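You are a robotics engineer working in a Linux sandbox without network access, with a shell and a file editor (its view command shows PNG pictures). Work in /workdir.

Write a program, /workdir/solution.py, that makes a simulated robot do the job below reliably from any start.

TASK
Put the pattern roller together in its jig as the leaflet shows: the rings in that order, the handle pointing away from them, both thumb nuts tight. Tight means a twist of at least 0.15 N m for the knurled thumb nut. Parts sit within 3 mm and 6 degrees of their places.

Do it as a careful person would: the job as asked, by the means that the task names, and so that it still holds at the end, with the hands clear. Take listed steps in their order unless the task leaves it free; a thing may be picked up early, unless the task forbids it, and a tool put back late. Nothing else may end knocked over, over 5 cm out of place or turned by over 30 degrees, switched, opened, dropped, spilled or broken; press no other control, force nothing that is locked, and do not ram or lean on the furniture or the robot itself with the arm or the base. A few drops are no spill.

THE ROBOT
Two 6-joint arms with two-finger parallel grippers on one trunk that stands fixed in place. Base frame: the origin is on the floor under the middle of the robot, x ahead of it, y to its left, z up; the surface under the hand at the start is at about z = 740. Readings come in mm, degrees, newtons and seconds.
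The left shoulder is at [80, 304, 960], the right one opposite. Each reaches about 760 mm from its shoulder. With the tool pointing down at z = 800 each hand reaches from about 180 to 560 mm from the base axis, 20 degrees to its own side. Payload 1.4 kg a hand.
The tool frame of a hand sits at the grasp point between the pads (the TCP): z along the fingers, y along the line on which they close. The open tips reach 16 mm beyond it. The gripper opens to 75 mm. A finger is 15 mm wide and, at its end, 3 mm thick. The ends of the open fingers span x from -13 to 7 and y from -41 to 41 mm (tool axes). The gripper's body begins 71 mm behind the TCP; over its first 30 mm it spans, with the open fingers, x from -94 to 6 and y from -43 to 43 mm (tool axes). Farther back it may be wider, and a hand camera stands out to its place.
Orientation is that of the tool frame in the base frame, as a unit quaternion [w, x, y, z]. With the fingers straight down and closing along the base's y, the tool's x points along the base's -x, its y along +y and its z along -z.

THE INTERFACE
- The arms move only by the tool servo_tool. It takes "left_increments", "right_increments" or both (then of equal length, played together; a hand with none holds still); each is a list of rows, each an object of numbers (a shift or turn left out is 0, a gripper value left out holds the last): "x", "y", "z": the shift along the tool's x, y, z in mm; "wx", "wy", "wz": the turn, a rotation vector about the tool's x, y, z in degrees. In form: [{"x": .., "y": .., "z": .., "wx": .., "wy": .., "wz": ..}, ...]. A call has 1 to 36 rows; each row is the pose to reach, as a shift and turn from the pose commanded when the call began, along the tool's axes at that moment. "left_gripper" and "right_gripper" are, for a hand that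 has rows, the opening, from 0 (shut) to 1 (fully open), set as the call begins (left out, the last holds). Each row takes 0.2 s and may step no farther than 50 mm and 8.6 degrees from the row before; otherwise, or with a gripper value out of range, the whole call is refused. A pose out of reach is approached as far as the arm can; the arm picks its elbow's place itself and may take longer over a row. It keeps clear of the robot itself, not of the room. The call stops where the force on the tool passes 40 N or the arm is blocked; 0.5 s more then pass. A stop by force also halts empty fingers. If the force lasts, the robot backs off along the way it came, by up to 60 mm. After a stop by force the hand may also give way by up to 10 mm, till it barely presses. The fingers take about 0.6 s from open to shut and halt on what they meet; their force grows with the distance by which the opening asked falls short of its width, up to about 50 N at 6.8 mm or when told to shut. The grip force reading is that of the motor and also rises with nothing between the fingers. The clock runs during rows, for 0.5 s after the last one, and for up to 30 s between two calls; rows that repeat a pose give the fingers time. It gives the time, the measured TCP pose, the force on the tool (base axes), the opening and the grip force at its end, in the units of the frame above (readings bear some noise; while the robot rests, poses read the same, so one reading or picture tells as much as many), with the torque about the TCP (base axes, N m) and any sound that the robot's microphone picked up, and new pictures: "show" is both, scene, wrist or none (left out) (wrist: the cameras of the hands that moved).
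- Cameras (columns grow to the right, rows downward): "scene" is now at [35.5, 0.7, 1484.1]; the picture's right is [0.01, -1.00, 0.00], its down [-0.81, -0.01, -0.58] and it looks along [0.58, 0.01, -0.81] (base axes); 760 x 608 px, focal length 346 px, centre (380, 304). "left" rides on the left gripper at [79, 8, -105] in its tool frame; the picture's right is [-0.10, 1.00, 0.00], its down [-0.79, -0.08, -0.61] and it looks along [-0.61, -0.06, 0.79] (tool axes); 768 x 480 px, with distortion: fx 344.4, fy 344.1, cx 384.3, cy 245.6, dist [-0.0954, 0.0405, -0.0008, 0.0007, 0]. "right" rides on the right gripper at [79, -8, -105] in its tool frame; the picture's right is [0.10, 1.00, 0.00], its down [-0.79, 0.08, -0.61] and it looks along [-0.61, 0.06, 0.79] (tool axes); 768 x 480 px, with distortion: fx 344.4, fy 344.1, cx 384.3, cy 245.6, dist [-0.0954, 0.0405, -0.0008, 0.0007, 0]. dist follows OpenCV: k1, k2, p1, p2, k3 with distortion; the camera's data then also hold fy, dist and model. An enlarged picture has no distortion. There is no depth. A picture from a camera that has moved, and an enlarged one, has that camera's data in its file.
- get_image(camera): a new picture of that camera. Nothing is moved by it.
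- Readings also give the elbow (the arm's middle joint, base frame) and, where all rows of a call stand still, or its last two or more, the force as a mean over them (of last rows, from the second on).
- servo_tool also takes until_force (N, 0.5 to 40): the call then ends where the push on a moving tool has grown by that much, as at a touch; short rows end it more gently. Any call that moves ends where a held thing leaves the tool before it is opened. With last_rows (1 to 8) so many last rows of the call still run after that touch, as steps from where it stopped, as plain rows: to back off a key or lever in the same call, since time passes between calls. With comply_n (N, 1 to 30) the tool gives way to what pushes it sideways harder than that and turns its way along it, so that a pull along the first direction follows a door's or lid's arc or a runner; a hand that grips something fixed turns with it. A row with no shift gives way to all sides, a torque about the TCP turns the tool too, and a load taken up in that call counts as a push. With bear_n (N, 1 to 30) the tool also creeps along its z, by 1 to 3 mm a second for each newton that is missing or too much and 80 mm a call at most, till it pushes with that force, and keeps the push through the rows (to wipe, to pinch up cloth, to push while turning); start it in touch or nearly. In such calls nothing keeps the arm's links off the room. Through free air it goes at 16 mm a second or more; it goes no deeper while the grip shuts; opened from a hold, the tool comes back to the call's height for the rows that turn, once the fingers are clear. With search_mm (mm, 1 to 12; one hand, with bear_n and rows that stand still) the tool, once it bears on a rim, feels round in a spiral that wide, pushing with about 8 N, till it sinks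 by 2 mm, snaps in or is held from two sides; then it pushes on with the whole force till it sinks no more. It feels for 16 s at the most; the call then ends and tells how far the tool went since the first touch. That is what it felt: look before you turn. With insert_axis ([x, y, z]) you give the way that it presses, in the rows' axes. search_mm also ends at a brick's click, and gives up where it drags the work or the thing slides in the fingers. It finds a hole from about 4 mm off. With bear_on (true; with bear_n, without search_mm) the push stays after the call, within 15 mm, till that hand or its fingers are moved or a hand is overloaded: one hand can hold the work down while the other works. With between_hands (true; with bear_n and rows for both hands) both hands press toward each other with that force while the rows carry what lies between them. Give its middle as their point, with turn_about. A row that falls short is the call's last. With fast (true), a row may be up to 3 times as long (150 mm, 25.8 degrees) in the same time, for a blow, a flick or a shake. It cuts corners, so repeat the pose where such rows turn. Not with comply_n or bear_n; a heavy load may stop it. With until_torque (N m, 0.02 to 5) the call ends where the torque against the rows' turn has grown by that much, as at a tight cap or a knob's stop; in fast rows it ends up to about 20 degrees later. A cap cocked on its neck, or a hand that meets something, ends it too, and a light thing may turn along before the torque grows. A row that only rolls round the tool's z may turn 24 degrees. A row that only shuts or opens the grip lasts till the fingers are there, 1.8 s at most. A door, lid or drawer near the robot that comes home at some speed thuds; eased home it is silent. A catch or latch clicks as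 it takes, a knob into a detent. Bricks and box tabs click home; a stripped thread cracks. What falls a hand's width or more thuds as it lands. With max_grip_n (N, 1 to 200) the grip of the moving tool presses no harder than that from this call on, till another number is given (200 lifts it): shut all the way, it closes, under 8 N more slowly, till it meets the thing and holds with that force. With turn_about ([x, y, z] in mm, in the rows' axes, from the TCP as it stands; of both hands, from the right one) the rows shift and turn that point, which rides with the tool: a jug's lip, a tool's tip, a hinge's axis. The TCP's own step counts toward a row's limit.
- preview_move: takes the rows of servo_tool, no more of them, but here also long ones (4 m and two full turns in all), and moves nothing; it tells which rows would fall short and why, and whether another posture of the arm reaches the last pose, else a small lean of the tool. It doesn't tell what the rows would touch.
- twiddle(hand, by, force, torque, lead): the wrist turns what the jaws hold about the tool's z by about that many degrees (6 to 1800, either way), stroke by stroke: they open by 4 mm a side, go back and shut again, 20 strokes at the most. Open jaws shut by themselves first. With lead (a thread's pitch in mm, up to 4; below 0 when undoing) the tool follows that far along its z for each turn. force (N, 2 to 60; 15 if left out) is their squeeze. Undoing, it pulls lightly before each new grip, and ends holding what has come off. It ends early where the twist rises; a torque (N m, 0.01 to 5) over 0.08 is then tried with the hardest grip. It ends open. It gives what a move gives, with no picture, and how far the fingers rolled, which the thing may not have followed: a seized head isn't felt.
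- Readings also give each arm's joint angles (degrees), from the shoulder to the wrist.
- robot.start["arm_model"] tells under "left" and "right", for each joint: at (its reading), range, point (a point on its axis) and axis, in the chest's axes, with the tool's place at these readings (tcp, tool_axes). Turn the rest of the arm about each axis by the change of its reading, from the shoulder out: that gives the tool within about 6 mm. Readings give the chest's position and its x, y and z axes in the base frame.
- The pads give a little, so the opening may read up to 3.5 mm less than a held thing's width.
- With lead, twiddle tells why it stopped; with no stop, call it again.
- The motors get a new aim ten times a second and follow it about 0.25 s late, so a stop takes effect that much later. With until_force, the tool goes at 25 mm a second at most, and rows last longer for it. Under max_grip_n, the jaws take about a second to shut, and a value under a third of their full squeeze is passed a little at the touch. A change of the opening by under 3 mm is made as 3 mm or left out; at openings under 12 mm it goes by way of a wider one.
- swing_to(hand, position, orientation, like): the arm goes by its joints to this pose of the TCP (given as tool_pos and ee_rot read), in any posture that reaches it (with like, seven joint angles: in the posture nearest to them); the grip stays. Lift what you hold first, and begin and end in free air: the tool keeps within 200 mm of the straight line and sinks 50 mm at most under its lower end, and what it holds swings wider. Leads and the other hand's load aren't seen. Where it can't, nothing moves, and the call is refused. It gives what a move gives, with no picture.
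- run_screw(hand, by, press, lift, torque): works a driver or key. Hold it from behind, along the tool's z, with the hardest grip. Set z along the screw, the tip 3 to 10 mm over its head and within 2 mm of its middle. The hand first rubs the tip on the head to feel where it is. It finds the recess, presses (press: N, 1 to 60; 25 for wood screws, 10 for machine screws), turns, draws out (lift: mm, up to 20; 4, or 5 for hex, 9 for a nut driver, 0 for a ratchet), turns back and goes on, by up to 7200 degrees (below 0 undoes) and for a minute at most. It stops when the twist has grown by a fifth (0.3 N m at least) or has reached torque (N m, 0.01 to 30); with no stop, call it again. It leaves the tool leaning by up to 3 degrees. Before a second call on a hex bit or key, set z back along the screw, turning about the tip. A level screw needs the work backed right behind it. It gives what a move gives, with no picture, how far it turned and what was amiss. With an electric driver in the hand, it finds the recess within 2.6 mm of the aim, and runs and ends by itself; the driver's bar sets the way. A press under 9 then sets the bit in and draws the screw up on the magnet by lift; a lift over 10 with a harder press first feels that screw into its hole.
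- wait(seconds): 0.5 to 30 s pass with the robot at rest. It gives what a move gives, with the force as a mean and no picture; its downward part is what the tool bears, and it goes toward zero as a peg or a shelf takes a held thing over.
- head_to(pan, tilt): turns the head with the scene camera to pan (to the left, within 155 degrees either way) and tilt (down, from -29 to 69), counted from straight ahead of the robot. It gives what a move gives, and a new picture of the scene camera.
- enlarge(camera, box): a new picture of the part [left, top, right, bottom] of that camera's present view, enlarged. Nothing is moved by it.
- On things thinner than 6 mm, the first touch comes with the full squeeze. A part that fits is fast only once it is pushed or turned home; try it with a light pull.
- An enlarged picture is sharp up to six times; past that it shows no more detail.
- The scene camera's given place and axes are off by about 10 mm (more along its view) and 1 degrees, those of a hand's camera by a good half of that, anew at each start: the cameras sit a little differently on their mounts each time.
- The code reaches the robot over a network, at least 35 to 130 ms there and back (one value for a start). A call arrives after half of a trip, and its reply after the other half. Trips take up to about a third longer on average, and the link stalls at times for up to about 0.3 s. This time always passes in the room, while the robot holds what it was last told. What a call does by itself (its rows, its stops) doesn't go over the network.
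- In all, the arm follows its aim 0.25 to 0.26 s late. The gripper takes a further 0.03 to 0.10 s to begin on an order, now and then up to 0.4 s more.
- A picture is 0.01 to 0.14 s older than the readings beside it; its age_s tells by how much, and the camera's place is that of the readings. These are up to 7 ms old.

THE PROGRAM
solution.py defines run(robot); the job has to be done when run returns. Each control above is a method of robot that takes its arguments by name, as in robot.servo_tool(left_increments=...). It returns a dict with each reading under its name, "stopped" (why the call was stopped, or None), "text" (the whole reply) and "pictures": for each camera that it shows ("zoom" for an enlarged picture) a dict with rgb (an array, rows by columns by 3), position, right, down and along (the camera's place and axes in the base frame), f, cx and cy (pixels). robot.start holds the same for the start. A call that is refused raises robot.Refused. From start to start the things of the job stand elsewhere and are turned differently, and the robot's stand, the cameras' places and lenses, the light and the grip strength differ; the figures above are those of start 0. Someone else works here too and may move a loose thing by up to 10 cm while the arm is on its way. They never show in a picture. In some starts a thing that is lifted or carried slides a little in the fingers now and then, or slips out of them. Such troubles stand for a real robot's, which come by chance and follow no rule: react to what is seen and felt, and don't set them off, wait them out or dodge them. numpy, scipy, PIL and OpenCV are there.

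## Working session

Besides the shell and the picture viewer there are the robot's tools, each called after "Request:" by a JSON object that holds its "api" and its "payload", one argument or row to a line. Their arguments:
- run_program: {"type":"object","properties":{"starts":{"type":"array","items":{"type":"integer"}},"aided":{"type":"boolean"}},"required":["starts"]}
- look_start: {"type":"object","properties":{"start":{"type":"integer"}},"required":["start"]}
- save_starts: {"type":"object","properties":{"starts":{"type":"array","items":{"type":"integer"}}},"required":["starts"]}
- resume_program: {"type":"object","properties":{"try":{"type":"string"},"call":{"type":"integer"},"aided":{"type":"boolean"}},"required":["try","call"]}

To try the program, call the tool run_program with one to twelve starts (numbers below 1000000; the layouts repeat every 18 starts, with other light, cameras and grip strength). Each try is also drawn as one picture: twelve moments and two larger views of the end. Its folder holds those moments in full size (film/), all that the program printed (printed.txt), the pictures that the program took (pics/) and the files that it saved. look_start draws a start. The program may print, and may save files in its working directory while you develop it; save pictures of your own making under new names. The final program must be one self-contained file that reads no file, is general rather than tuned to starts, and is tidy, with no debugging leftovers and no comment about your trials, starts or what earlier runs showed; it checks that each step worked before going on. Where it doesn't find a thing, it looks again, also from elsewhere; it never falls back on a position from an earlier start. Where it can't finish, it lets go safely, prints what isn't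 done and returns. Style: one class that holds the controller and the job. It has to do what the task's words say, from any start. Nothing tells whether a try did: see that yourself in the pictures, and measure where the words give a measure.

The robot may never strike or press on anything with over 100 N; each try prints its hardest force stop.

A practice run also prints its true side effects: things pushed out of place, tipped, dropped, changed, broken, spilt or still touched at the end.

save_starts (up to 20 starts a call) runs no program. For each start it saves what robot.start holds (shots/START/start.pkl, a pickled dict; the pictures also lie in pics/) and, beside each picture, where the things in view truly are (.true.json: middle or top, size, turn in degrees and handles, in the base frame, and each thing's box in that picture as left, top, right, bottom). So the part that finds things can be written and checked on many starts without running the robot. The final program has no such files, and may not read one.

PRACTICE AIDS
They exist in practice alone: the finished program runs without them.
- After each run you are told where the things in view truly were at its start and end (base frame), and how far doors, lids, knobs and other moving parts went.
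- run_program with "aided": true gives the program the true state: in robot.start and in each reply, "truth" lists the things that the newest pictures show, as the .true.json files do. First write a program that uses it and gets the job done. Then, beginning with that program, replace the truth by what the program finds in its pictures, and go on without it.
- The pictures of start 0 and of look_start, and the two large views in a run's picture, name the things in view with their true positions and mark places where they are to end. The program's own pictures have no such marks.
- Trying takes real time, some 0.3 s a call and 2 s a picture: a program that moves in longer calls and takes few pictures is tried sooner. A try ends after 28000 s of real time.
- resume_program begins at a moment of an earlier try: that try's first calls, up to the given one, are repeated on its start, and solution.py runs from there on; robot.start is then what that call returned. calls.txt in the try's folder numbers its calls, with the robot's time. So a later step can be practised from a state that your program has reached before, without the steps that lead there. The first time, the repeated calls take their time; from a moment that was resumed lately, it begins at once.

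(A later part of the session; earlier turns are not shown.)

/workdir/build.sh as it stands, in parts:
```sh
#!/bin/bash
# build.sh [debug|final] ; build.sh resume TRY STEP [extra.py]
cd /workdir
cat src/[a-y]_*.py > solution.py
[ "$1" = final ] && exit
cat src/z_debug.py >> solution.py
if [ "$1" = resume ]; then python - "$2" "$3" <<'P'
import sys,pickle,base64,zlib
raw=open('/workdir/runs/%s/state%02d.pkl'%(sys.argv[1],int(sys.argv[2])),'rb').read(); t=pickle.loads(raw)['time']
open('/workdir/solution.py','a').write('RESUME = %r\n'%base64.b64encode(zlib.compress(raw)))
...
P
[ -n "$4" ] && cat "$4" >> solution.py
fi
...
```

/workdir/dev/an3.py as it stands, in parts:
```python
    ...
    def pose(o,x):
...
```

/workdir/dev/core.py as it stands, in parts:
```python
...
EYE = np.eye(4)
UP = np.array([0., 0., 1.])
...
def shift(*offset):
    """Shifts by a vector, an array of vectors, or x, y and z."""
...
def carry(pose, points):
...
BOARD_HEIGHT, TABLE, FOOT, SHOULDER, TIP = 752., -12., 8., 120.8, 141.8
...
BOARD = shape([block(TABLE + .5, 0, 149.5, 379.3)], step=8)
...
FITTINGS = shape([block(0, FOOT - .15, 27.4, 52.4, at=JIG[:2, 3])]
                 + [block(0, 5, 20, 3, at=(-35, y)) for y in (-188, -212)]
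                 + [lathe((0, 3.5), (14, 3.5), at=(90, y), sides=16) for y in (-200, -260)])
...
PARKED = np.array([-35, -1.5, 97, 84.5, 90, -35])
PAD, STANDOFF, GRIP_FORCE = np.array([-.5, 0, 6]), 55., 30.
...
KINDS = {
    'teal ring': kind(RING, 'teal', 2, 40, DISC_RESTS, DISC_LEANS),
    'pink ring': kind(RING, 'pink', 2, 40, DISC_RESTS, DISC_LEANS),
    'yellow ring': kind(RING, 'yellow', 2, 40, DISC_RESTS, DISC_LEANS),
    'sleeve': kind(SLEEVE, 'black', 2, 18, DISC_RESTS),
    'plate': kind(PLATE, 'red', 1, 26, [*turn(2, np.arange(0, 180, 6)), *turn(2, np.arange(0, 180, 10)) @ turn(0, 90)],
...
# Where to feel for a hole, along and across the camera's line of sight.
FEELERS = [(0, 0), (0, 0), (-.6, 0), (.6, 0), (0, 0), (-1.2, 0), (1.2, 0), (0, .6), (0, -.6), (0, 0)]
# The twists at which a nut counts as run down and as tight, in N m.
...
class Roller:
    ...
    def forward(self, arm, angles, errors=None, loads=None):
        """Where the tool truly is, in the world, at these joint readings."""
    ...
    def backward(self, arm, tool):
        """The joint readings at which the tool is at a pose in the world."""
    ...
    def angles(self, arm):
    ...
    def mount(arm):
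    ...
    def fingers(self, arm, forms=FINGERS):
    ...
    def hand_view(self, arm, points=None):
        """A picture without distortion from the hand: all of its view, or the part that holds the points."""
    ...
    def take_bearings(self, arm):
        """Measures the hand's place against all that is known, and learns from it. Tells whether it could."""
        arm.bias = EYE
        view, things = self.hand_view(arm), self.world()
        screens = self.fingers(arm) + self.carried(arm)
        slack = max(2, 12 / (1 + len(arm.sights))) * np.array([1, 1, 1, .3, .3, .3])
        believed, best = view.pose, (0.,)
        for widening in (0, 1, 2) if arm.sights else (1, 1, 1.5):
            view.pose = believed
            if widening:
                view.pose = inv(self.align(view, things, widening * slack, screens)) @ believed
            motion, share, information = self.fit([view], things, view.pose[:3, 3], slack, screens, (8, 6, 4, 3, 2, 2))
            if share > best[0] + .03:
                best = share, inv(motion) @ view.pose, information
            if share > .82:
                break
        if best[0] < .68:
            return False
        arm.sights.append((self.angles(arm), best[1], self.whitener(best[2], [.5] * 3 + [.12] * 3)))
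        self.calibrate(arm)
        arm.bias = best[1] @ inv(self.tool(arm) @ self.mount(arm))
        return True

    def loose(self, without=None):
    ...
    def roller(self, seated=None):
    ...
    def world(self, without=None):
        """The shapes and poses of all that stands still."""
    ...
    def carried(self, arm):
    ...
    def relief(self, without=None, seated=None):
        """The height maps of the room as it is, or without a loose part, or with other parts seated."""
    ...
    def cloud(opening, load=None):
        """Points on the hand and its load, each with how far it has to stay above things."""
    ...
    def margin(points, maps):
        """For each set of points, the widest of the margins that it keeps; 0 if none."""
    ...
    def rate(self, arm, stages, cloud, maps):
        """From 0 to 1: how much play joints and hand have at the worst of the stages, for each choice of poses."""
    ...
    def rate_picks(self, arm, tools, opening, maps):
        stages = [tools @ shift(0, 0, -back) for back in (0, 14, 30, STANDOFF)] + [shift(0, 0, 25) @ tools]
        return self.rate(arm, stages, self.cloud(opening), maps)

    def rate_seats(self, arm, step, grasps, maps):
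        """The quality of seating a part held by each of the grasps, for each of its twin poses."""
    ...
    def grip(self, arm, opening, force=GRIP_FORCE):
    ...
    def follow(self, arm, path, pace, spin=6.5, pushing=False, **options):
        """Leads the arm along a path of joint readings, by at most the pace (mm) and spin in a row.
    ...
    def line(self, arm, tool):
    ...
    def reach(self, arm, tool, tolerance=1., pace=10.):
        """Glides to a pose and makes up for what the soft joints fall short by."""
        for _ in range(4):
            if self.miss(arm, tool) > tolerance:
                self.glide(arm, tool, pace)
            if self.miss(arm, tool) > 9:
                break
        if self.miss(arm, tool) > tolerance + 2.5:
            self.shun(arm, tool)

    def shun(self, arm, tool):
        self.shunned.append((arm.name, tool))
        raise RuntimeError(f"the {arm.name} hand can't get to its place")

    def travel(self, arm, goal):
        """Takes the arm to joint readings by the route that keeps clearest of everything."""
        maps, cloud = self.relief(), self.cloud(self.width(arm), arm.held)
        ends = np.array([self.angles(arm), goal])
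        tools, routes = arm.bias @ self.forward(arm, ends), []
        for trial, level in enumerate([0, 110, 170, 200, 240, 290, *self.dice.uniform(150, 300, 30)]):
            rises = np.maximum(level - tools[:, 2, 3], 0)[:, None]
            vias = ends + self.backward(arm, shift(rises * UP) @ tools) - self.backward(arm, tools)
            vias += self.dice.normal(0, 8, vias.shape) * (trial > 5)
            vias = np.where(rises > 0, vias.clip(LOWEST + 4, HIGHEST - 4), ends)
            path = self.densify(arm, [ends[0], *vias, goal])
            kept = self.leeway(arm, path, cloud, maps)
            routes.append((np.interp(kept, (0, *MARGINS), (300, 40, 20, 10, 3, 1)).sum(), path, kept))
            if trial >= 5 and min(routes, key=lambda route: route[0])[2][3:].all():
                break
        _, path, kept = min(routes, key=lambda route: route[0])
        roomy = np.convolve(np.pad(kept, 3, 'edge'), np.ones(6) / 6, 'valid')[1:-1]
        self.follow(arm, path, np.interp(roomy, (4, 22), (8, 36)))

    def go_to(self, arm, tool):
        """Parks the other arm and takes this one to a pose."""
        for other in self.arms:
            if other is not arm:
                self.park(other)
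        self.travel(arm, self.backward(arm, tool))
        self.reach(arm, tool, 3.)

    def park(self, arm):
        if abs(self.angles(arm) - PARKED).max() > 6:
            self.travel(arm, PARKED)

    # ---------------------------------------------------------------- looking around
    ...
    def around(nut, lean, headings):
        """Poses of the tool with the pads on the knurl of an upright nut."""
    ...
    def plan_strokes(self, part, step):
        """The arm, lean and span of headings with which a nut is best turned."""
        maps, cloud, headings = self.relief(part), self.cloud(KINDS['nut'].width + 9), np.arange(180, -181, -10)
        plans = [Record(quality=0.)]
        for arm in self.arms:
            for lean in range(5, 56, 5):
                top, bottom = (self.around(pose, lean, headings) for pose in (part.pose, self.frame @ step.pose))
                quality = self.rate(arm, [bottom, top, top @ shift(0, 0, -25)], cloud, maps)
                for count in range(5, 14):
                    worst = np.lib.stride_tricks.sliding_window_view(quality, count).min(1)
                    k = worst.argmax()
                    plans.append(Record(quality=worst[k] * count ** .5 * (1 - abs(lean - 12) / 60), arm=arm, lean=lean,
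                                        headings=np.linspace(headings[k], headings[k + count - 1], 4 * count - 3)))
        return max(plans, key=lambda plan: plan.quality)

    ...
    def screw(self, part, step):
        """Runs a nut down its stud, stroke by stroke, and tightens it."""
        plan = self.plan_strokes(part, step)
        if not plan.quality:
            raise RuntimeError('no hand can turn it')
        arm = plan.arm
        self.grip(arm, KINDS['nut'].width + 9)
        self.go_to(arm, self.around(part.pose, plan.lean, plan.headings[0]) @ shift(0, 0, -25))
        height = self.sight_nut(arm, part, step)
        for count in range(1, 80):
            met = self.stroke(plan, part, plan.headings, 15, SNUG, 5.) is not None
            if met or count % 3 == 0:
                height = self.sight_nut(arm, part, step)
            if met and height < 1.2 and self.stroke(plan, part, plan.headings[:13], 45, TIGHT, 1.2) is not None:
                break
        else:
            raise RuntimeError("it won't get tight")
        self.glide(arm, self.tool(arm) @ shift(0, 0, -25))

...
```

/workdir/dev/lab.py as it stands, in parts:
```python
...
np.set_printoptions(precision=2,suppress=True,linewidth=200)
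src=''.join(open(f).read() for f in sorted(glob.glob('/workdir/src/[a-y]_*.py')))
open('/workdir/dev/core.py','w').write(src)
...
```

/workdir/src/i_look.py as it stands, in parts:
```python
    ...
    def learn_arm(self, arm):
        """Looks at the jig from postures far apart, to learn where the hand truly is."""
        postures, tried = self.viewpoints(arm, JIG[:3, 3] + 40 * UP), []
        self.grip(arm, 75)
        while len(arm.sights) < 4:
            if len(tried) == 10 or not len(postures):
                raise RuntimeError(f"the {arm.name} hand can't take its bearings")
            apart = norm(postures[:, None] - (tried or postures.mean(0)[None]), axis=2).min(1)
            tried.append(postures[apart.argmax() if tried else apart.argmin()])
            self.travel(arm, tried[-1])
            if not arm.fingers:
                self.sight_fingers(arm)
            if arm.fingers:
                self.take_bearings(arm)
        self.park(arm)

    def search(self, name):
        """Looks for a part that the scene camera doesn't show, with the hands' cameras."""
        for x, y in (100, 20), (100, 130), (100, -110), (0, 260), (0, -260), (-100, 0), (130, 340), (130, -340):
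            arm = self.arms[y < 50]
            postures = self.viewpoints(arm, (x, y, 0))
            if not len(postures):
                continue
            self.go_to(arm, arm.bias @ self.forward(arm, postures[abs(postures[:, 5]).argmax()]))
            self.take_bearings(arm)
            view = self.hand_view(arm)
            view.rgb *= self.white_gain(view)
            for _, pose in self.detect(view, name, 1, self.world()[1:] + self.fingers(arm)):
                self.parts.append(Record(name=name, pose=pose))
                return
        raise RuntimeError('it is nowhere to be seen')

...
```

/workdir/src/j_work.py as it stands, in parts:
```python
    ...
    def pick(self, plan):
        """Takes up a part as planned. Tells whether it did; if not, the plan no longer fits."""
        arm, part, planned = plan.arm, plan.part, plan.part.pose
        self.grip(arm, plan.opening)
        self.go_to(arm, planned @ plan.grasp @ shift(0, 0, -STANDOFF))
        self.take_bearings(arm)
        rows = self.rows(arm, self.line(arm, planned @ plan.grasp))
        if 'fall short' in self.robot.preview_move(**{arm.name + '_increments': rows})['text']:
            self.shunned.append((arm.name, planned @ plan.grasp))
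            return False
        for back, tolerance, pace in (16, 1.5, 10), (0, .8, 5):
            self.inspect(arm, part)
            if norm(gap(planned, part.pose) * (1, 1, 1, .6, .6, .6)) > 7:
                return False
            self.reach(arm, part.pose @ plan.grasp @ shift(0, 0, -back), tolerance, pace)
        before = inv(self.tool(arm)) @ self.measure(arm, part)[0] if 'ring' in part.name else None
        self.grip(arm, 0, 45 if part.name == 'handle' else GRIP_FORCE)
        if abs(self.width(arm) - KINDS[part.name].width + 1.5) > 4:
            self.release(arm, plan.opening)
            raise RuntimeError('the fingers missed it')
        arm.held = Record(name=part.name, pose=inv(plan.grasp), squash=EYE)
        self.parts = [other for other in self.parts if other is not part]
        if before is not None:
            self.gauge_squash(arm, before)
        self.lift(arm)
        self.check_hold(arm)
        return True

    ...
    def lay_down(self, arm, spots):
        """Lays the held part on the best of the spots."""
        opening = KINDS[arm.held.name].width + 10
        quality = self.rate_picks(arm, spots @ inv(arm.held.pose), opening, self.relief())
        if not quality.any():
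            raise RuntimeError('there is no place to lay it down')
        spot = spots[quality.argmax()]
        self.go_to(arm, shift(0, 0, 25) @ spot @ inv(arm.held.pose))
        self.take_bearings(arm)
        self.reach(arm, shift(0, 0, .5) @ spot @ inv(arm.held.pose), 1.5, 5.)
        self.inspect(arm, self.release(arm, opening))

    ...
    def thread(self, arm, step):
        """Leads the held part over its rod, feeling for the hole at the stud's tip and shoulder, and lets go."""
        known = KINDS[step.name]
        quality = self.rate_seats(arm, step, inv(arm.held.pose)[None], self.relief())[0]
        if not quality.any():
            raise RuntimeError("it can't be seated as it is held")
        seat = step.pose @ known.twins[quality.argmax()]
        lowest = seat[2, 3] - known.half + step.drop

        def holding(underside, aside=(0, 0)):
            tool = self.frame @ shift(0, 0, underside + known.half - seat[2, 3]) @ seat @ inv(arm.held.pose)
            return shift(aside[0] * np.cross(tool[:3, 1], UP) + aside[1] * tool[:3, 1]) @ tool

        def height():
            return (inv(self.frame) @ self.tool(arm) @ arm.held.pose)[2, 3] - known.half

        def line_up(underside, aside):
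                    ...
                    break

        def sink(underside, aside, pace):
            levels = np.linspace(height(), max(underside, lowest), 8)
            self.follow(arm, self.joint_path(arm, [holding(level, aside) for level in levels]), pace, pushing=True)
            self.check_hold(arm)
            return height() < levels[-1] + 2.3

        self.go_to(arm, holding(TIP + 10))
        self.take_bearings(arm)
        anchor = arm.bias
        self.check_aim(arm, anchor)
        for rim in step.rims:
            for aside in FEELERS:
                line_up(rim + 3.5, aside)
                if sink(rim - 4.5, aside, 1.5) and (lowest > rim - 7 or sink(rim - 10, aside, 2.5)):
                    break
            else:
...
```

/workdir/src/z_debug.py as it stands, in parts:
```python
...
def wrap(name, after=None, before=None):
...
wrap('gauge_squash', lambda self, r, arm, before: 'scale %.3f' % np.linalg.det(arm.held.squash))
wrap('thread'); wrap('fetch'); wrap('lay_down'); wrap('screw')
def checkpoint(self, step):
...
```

View /workdir/pics/m.png

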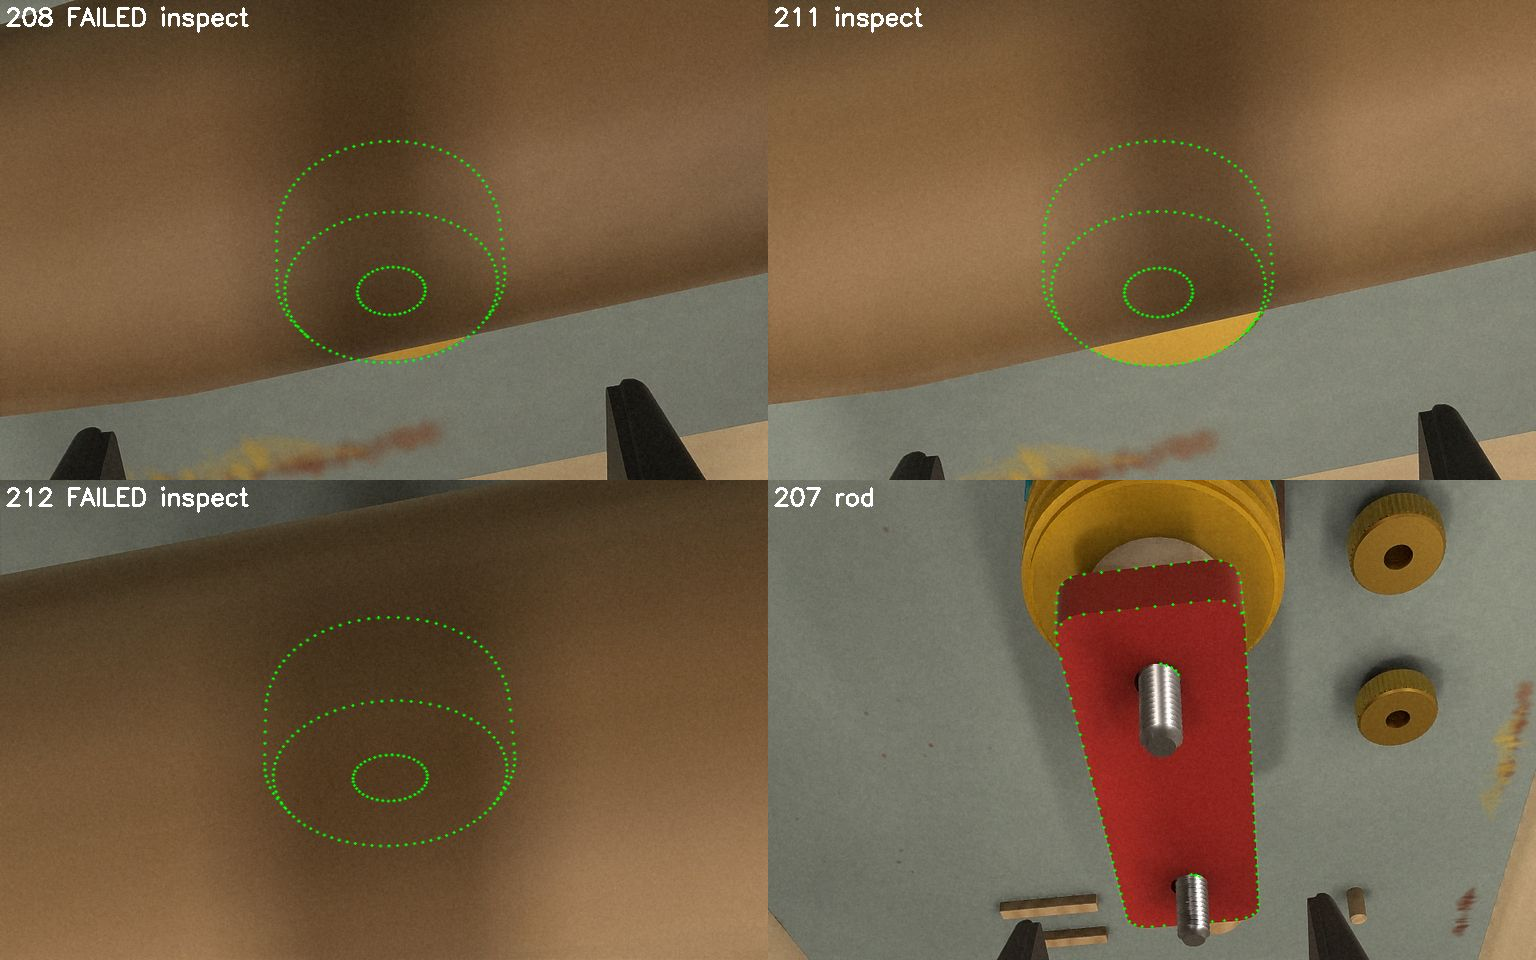

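```bash
cd /workdir && grep -rh "fall short\|would fall\|preview" runs/*/printed.txt runs/*/out.txt 2>/dev/null | cut -c1-400 | sort | uniq -c | sort -rn | head -12; grep -n preview runs/020_start5/calls.txt | head -3; cat dev/t19.py; cat dev/fake.py
```

```text
      1 292 318 4 25 ['stopped', 'text', 'left hand would fall short', 'truth', 'pictures'] left hand would fall short: row 5, 6, 7 (row 5: the arm would meet the robot's body; short by 8.0 mm and 0.0 degrees; no clear posture reaches the last pose from here; it does with the tool turned by [-11.0, 9.0, -4.0] degrees about the base axes)
35:35 76.0 s preview_move
77:77 120.8 s preview_move
121:121 165.8 s preview_move
from t18 import *
from t17 import desc
def best_pick(r,part,maps): return max(q.max() for _,q,_ in r.pick_options(part,maps)[1])
for s in map(int,sys.argv[1:]):
    r=calibrated(s); [setattr(a,"bias",EYE) for a in r.arms]; r.shunned=[]; r.map_room(r.leaflet); print('==',s,(inv(r.base)[:3,3]+[35,20,0]).round())
    for part in r.parts:
        last=[st for st in STEPS if st.name==part.name][-1]
        now=best_pick(r,part,r.relief(part)); later=best_pick(r,part,r.relief(part,STEPS[:last.index]))
        if later<.5 or now<.5:
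            pl=r.plan_relay(part,last)
            print('  %-11s %s now %.2f later %.2f relay %.2f'%(part.name,part.pose[:3,3].round(),now,later,pl.quality),(pl.arm.name,desc(part.pose@pl.grasp),pl.spot[:3,3].round()) if pl.quality else '')
from lab import *
class Fake:
    def __init__(s,start):
        s.L,s.o=data.load(start); s.start=s.L[0][1]; s.tiles=[(p,k['box']) for t,p,r,k in s.o if t=='tile']
        f=sorted(glob.glob(data.folder(start)+'/pics/*_scene.png'))[-1]
        s.whole=[r for t,r,k in s.L if t=='head_to'][0]['pictures']['scene']; s.whole['rgb']=cv2.imread(f)[...,::-1].copy()
    def enlarge(s,camera,box):
        p,b=min(s.tiles,key=lambda t:np.abs(np.array(t[1])-box).sum()); return {'pictures':{'zoom':p}}
def scene(s):
    r=Roller.__new__(Roller); r.robot=Fake(s); r.bench=740.
    v=r.mosaic(r.as_view(r.robot.whole),np.array([[x,y,740] for x in(200,760) for y in(-560,600)]))
    B=r.find_board(v); v.pose=inv(B)@v.pose; r.base=inv(B); v.rgb*=r.white_gain(v).astype(np.float32)
    return r,v,B
def truthparts(s):
    T=data.truth(s); b=np.array([t for t in T if 'board' in t['name']][0]['centre']); b[2]=752; out=[]
    for t in T:
        k=[n for n in('teal p','yellow','pink','bush','sleeve','nut','plate','handle') if n in t['name']]
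        if not k: continue
        k=k[0].split()[0]; P=shift(np.array(t['centre'])-b)@turn(2,t['yaw'])
        if k=='handle': P=P@shift(-51,0,0)
        if not any(o[0]==k and norm(o[1][:3,3]-P[:3,3])<15 for o in out): out.append((k,P,t['tilt']))
    return b,out
FORM=dict(teal=RING,yellow=RING,pink=RING,bush=BUSH,sleeve=SLEEVE,nut=NUT,plate=PLATE,handle=HANDLE)
def resid(r,v,form,P,screens=(),reach=3):
    """local points, local outward-ish offset vectors (mm)"""
    p,a,w=r.outline(v,[(form,P)],screens)
    if len(p)<3: return np.zeros((0,8))
    u,n,seen=r.across(v,p,a); off,st=r.edges(v,u,n,reach); d=r.project(v,p)[1]
    N=unit(np.c_[n,-(n*(u-v.centre)).sum(1)/v.f]@v.pose[:3,:3].T)
    return np.c_[carry(inv(P),p),N@P[:3,:3],off*d/v.f,st*(seen>.3)]
```

```bash
cd /workdir && cat > dev/ed.py <<'E'
def sub(f,a,b):
    f='/workdir/src/'+f+'.py'; s=open(f).read(); assert s.count(a)==1,(f,s.count(a),a); open(f,'w').write(s.replace(a,b))
E
python - <<'E'
import sys; sys.path.insert(0,'dev')
from ed import sub
sub('g_plan','''        return self.rate(arm, stages, self.cloud(opening), maps)

''','''        quality = self.rate(arm, stages, self.cloud(opening), maps)
        sight = np.vstack([np.linspace(arm.mount[:3, 3] - back * UP, PAD, 40)[:-4] for back in (16, STANDOFF)])
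        quality[quality > 0] *= np.interp(self.margin(carry(tools[quality > 0], sight), maps), (0, 2, 7), (.15, .6, 1))
        return quality

''')
sub('f_arm','''        view, things = self.hand_view(arm), self.world()
        screens = self.fingers(arm) + self.carried(arm)
''','''        view, screens = self.hand_view(arm), self.fingers(arm) + self.carried(arm)
        screens += self.roller([step for step in self.seated if step.name == 'handle'])[1:]
        things = [(BOARD, EYE), (FITTINGS, EYE), *self.loose(),
                  *self.roller([step for step in self.seated if step.name != 'handle'])]
''')
sub('h_move','''    def travel(self, arm, goal):
        """Takes the arm to joint readings by the route that keeps clearest of everything."""
''','''    def allowed(self, arm, path):
        """Whether the robot would follow a path of joint readings, keeping clear of its own body."""
        rows = self.rows(arm, path[np.linspace(0, len(path) - 1, 13)[1:].astype(int)])
        return 'fall short' not in self.robot.preview_move(**{arm.name + '_increments': rows})['text']

    def travel(self, arm, goal, anyway=False):
        """Takes the arm to joint readings by the route that keeps clearest of everything. Tells whether it could."""
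''')
sub('h_move','''        _, path, kept = min(routes, key=lambda route: route[0])
        roomy = np.convolve(np.pad(kept, 3, 'edge'), np.ones(6) / 6, 'valid')[1:-1]
        self.follow(arm, path, np.interp(roomy, (4, 22), (8, 36)))

    def go_to(self, arm, tool):
        """Parks the other arm and takes this one to a pose."""
        for other in self.arms:
            if other is not arm:
                self.park(other)
        self.travel(arm, self.backward(arm, tool))
        self.reach(arm, tool, 3.)

    def park(self, arm):
        if abs(self.angles(arm) - PARKED).max() > 6:
            self.travel(arm, PARKED)
''','''        routes.sort(key=lambda route: route[0])
        for k, (cost, path, kept) in enumerate(routes + routes[:anyway]):
            if k == len(routes) or cost < routes[0][0] + 250 and self.allowed(arm, path):
                roomy = np.convolve(np.pad(kept, 3, 'edge'), np.ones(6) / 6, 'valid')[1:-1]
                self.follow(arm, path, np.interp(roomy, (4, 22), (8, 36)))
                return True
        return False

    def go_to(self, arm, tool, onward):
        """Parks the other arm and takes this one to a pose from which it can glide on to another.

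        Tells whether it could; if not, the pose is shunned from now on."""
        for other in self.arms:
            if other is not arm:
                self.park(other)
        if self.travel(arm, self.backward(arm, tool)) and self.allowed(arm, self.line(arm, onward)):
            self.reach(arm, tool, 3.)
            return True
        self.shunned.append((arm.name, onward))
        return False

    def park(self, arm):
        if abs(self.angles(arm) - PARKED).max() > 6:
            self.travel(arm, PARKED, anyway=True)
''')
sub('h_move','''            self.shun(arm, tool)

    def shun(self, arm, tool):
        self.shunned.append((arm.name, tool))
        raise RuntimeError(f"the {arm.name} hand can't get to its place")
''','''            self.shunned.append((arm.name, tool))
            raise RuntimeError(f"the {arm.name} hand can't get to its place")
''')
sub('j_work','''        self.go_to(arm, planned @ plan.grasp @ shift(0, 0, -STANDOFF))
        self.take_bearings(arm)
        rows = self.rows(arm, self.line(arm, planned @ plan.grasp))
        if 'fall short' in self.robot.preview_move(**{arm.name + '_increments': rows})['text']:
            self.shunned.append((arm.name, planned @ plan.grasp))
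            return False
''','''        if not self.go_to(arm, planned @ plan.grasp @ shift(0, 0, -STANDOFF), planned @ plan.grasp):
            return False
        self.take_bearings(arm)
''')
sub('j_work','''        opening = KINDS[arm.held.name].width + 10
        quality = self.rate_picks(arm, spots @ inv(arm.held.pose), opening, self.relief())
        if not quality.any():
            raise RuntimeError('there is no place to lay it down')
        spot = spots[quality.argmax()]
        self.go_to(arm, shift(0, 0, 25) @ spot @ inv(arm.held.pose))
        self.take_bearings(arm)
        self.reach(arm, shift(0, 0, .5) @ spot @ inv(arm.held.pose), 1.5, 5.)
''','''        opening, tools = KINDS[arm.held.name].width + 10, spots @ inv(arm.held.pose)
        for _ in range(min(6, len(spots))):
            quality = self.rate_picks(arm, tools, opening, self.relief())
            tool = tools[quality.argmax()]
            if quality.any() and self.go_to(arm, shift(0, 0, 25) @ tool, tool):
                break
        else:
            raise RuntimeError('there is no place to lay it down')
        self.take_bearings(arm)
        self.reach(arm, shift(0, 0, .5) @ tool, 1.5, 5.)
''')
sub('j_work','''        quality = self.rate_seats(arm, step, inv(arm.held.pose)[None], self.relief())[0]
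        if not quality.any():
            raise RuntimeError("it can't be seated as it is held")
        seat = step.pose @ known.twins[quality.argmax()]
        lowest = seat[2, 3] - known.half + step.drop
''','''        lowest = step.pose[2, 3] - known.half + step.drop
''')
sub('j_work','''        self.go_to(arm, holding(TIP + 10))
''','''        for _ in range(6):
            quality = self.rate_seats(arm, step, inv(arm.held.pose)[None], self.relief())[0]
            seat = step.pose @ known.twins[quality.argmax()]
            if quality.any() and self.go_to(arm, holding(TIP + 10), holding(lowest)):
                break
        else:
            raise RuntimeError("it can't be seated as it is held")
''')
sub('i_look','''            self.travel(arm, tried[-1])
            if not arm.fingers:''','''            if not self.travel(arm, tried[-1]):
                continue
            if not arm.fingers:''')
sub('i_look','''            if not len(postures):
                continue
            self.go_to(arm, arm.bias @ self.forward(arm, postures[abs(postures[:, 5]).argmax()]))
''','''            tools = arm.bias @ self.forward(arm, postures[np.argsort(-abs(postures[:, 5]))[:3]])
            if not any(self.go_to(arm, tool, tool) for tool in tools):
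                continue
''')
sub('k_nuts','''        plan = self.plan_strokes(part, step)
        if not plan.quality:
            raise RuntimeError('no hand can turn it')
        arm = plan.arm
        self.grip(arm, KINDS['nut'].width + 9)
        self.go_to(arm, self.around(part.pose, plan.lean, plan.headings[0]) @ shift(0, 0, -25))
''','''        for _ in range(6):
            plan = self.plan_strokes(part, step)
            arm, (first, last) = plan.arm, self.around(part.pose, plan.lean, plan.headings[[0, -1]])
            if plan.quality and self.go_to(arm, first @ shift(0, 0, -25), last):
                break
        else:
            raise RuntimeError('no hand can turn it')
        self.grip(arm, KINDS['nut'].width + 9)
''')
sub('k_nuts',"plans = [Record(quality=0.)]","plans = []")
sub('b_models',"FEELERS = [(0, 0), (0, 0), (-.6, 0), (.6, 0), (0, 0), (-1.2, 0), (1.2, 0), (0, .6), (0, -.6), (0, 0)]",
"FEELERS = [(0, 0), (0, 0), (0, 0), (-.5, 0), (.5, 0), (0, 0), (-1, 0), (1, 0), (0, .5), (0, -.5), (-1.5, 0), (1.5, 0)]")
sub('z_debug',"wrap('thread')","wrap('allowed', lambda self, r, *a: None if r else 'NO')\nwrap('go_to', lambda self, r, *a: None if r else 'NO')\nwrap('thread')")
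E
./build.sh resume 020_start5 11
```

```text
time 605.8 [['554', '603.8', 's', 'servo_tool'], ['555', '605.8', 's', 'servo_tool']]
```

```bash
cd /workdir && ./build.sh resume 020_start5 12
```

```text
time 642.8 [['585', '640.8', 's', 'servo_tool'], ['586', '642.8', 's', 'servo_tool']]
```

Request:
{"api": "resume_program", "payload": {
  "try": "runs/020_start5",
  "call": 586,
  "aided": true
}}

```text
start 5: the program ran to its end; ended at 1350 s after 335 calls; force stops 0; side effects: none; picture: runs/021_start5/film.png
truly, at the start (base frame, mm): white bush middle [307.0, 98.0, 756.0], turned -147.0 degrees; teal pattern ring middle [520.0, 287.0, 760.0], turned -128.0 degrees; yellow pattern ring middle [463.0, 127.0, 760.0], turned 38.0 degrees; pink pattern ring middle [477.0, 198.0, 760.0], turned 76.0 degrees; pink pattern ring middle [241.0, 139.0, 760.0], turned -16.0 degrees; teal pattern ring middle [282.0, 356.0, 760.0], turned -131.0 degrees; yellow pattern ring middle [277.0, 226.0, 760.0], turned -40.0 degrees; white bush middle [362.0, 28.0, 756.0], turned 169.0 degrees; black sleeve middle [264.0, -154.0, 774.0], turned -9.0 degrees; black sleeve middle [450.0, -327.0, 774.0], turned 103.0 degrees; wooden handle middle [410.0, -181.0, 764.0], turned -93.0 degrees; side plate middle [350.0, -180.0, 761.0], turned -87.0 degrees; knurled thumb nut middle [476.0, -11.0, 759.0], turned -126.0 degrees; knurled thumb nut middle [481.0, -69.0, 759.0], turned -68.0 degrees; roller frame middle [420.0, 40.0, 823.0], turned -90.0 degrees; roller project board middle [385.0, 20.0, 753.0], turned -90.0 degrees
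truly, at the end (base frame, mm): white bush middle [420.0, 65.0, 764.0], turned 154.0 degrees; teal pattern ring middle [420.0, 65.0, 776.0], turned 153.0 degrees; yellow pattern ring middle [420.0, 65.0, 856.0], turned -53.0 degrees; pink pattern ring middle [420.0, 65.0, 808.0], turned -13.0 degrees; pink pattern ring middle [420.0, 65.0, 824.0], turned -16.0 degrees; teal pattern ring middle [420.0, 65.0, 840.0], turned 138.0 degrees; yellow pattern ring middle [420.0, 65.0, 792.0], turned 160.0 degrees; white bush middle [420.0, 65.0, 868.0], turned 140.0 degrees; black sleeve middle [420.0, 14.0, 782.0], turned 71.0 degrees; black sleeve middle [420.0, 15.0, 850.0], turned 135.0 degrees; wooden handle middle [419.0, -36.0, 816.0], turned -90.0 degrees; side plate middle [419.0, 40.0, 877.0], turned -90.0 degrees; knurled thumb nut middle [420.0, 15.0, 888.0], turned -134.0 degrees; knurled thumb nut middle [420.0, 65.0, 888.0], turned -132.0 degrees; teal t-shirt middle [579.0, -496.0, 772.0], its own corners (two of the hem, then the upper outer ends) [[491.0, -504.0, 742.0], [564.0, -491.0, 741.0], [624.0, -594.0, 741.0], [520.0, -420.0, 741.0]], the middle of its top edge [666.0, -519.0, 742.0], 21% lying open
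```

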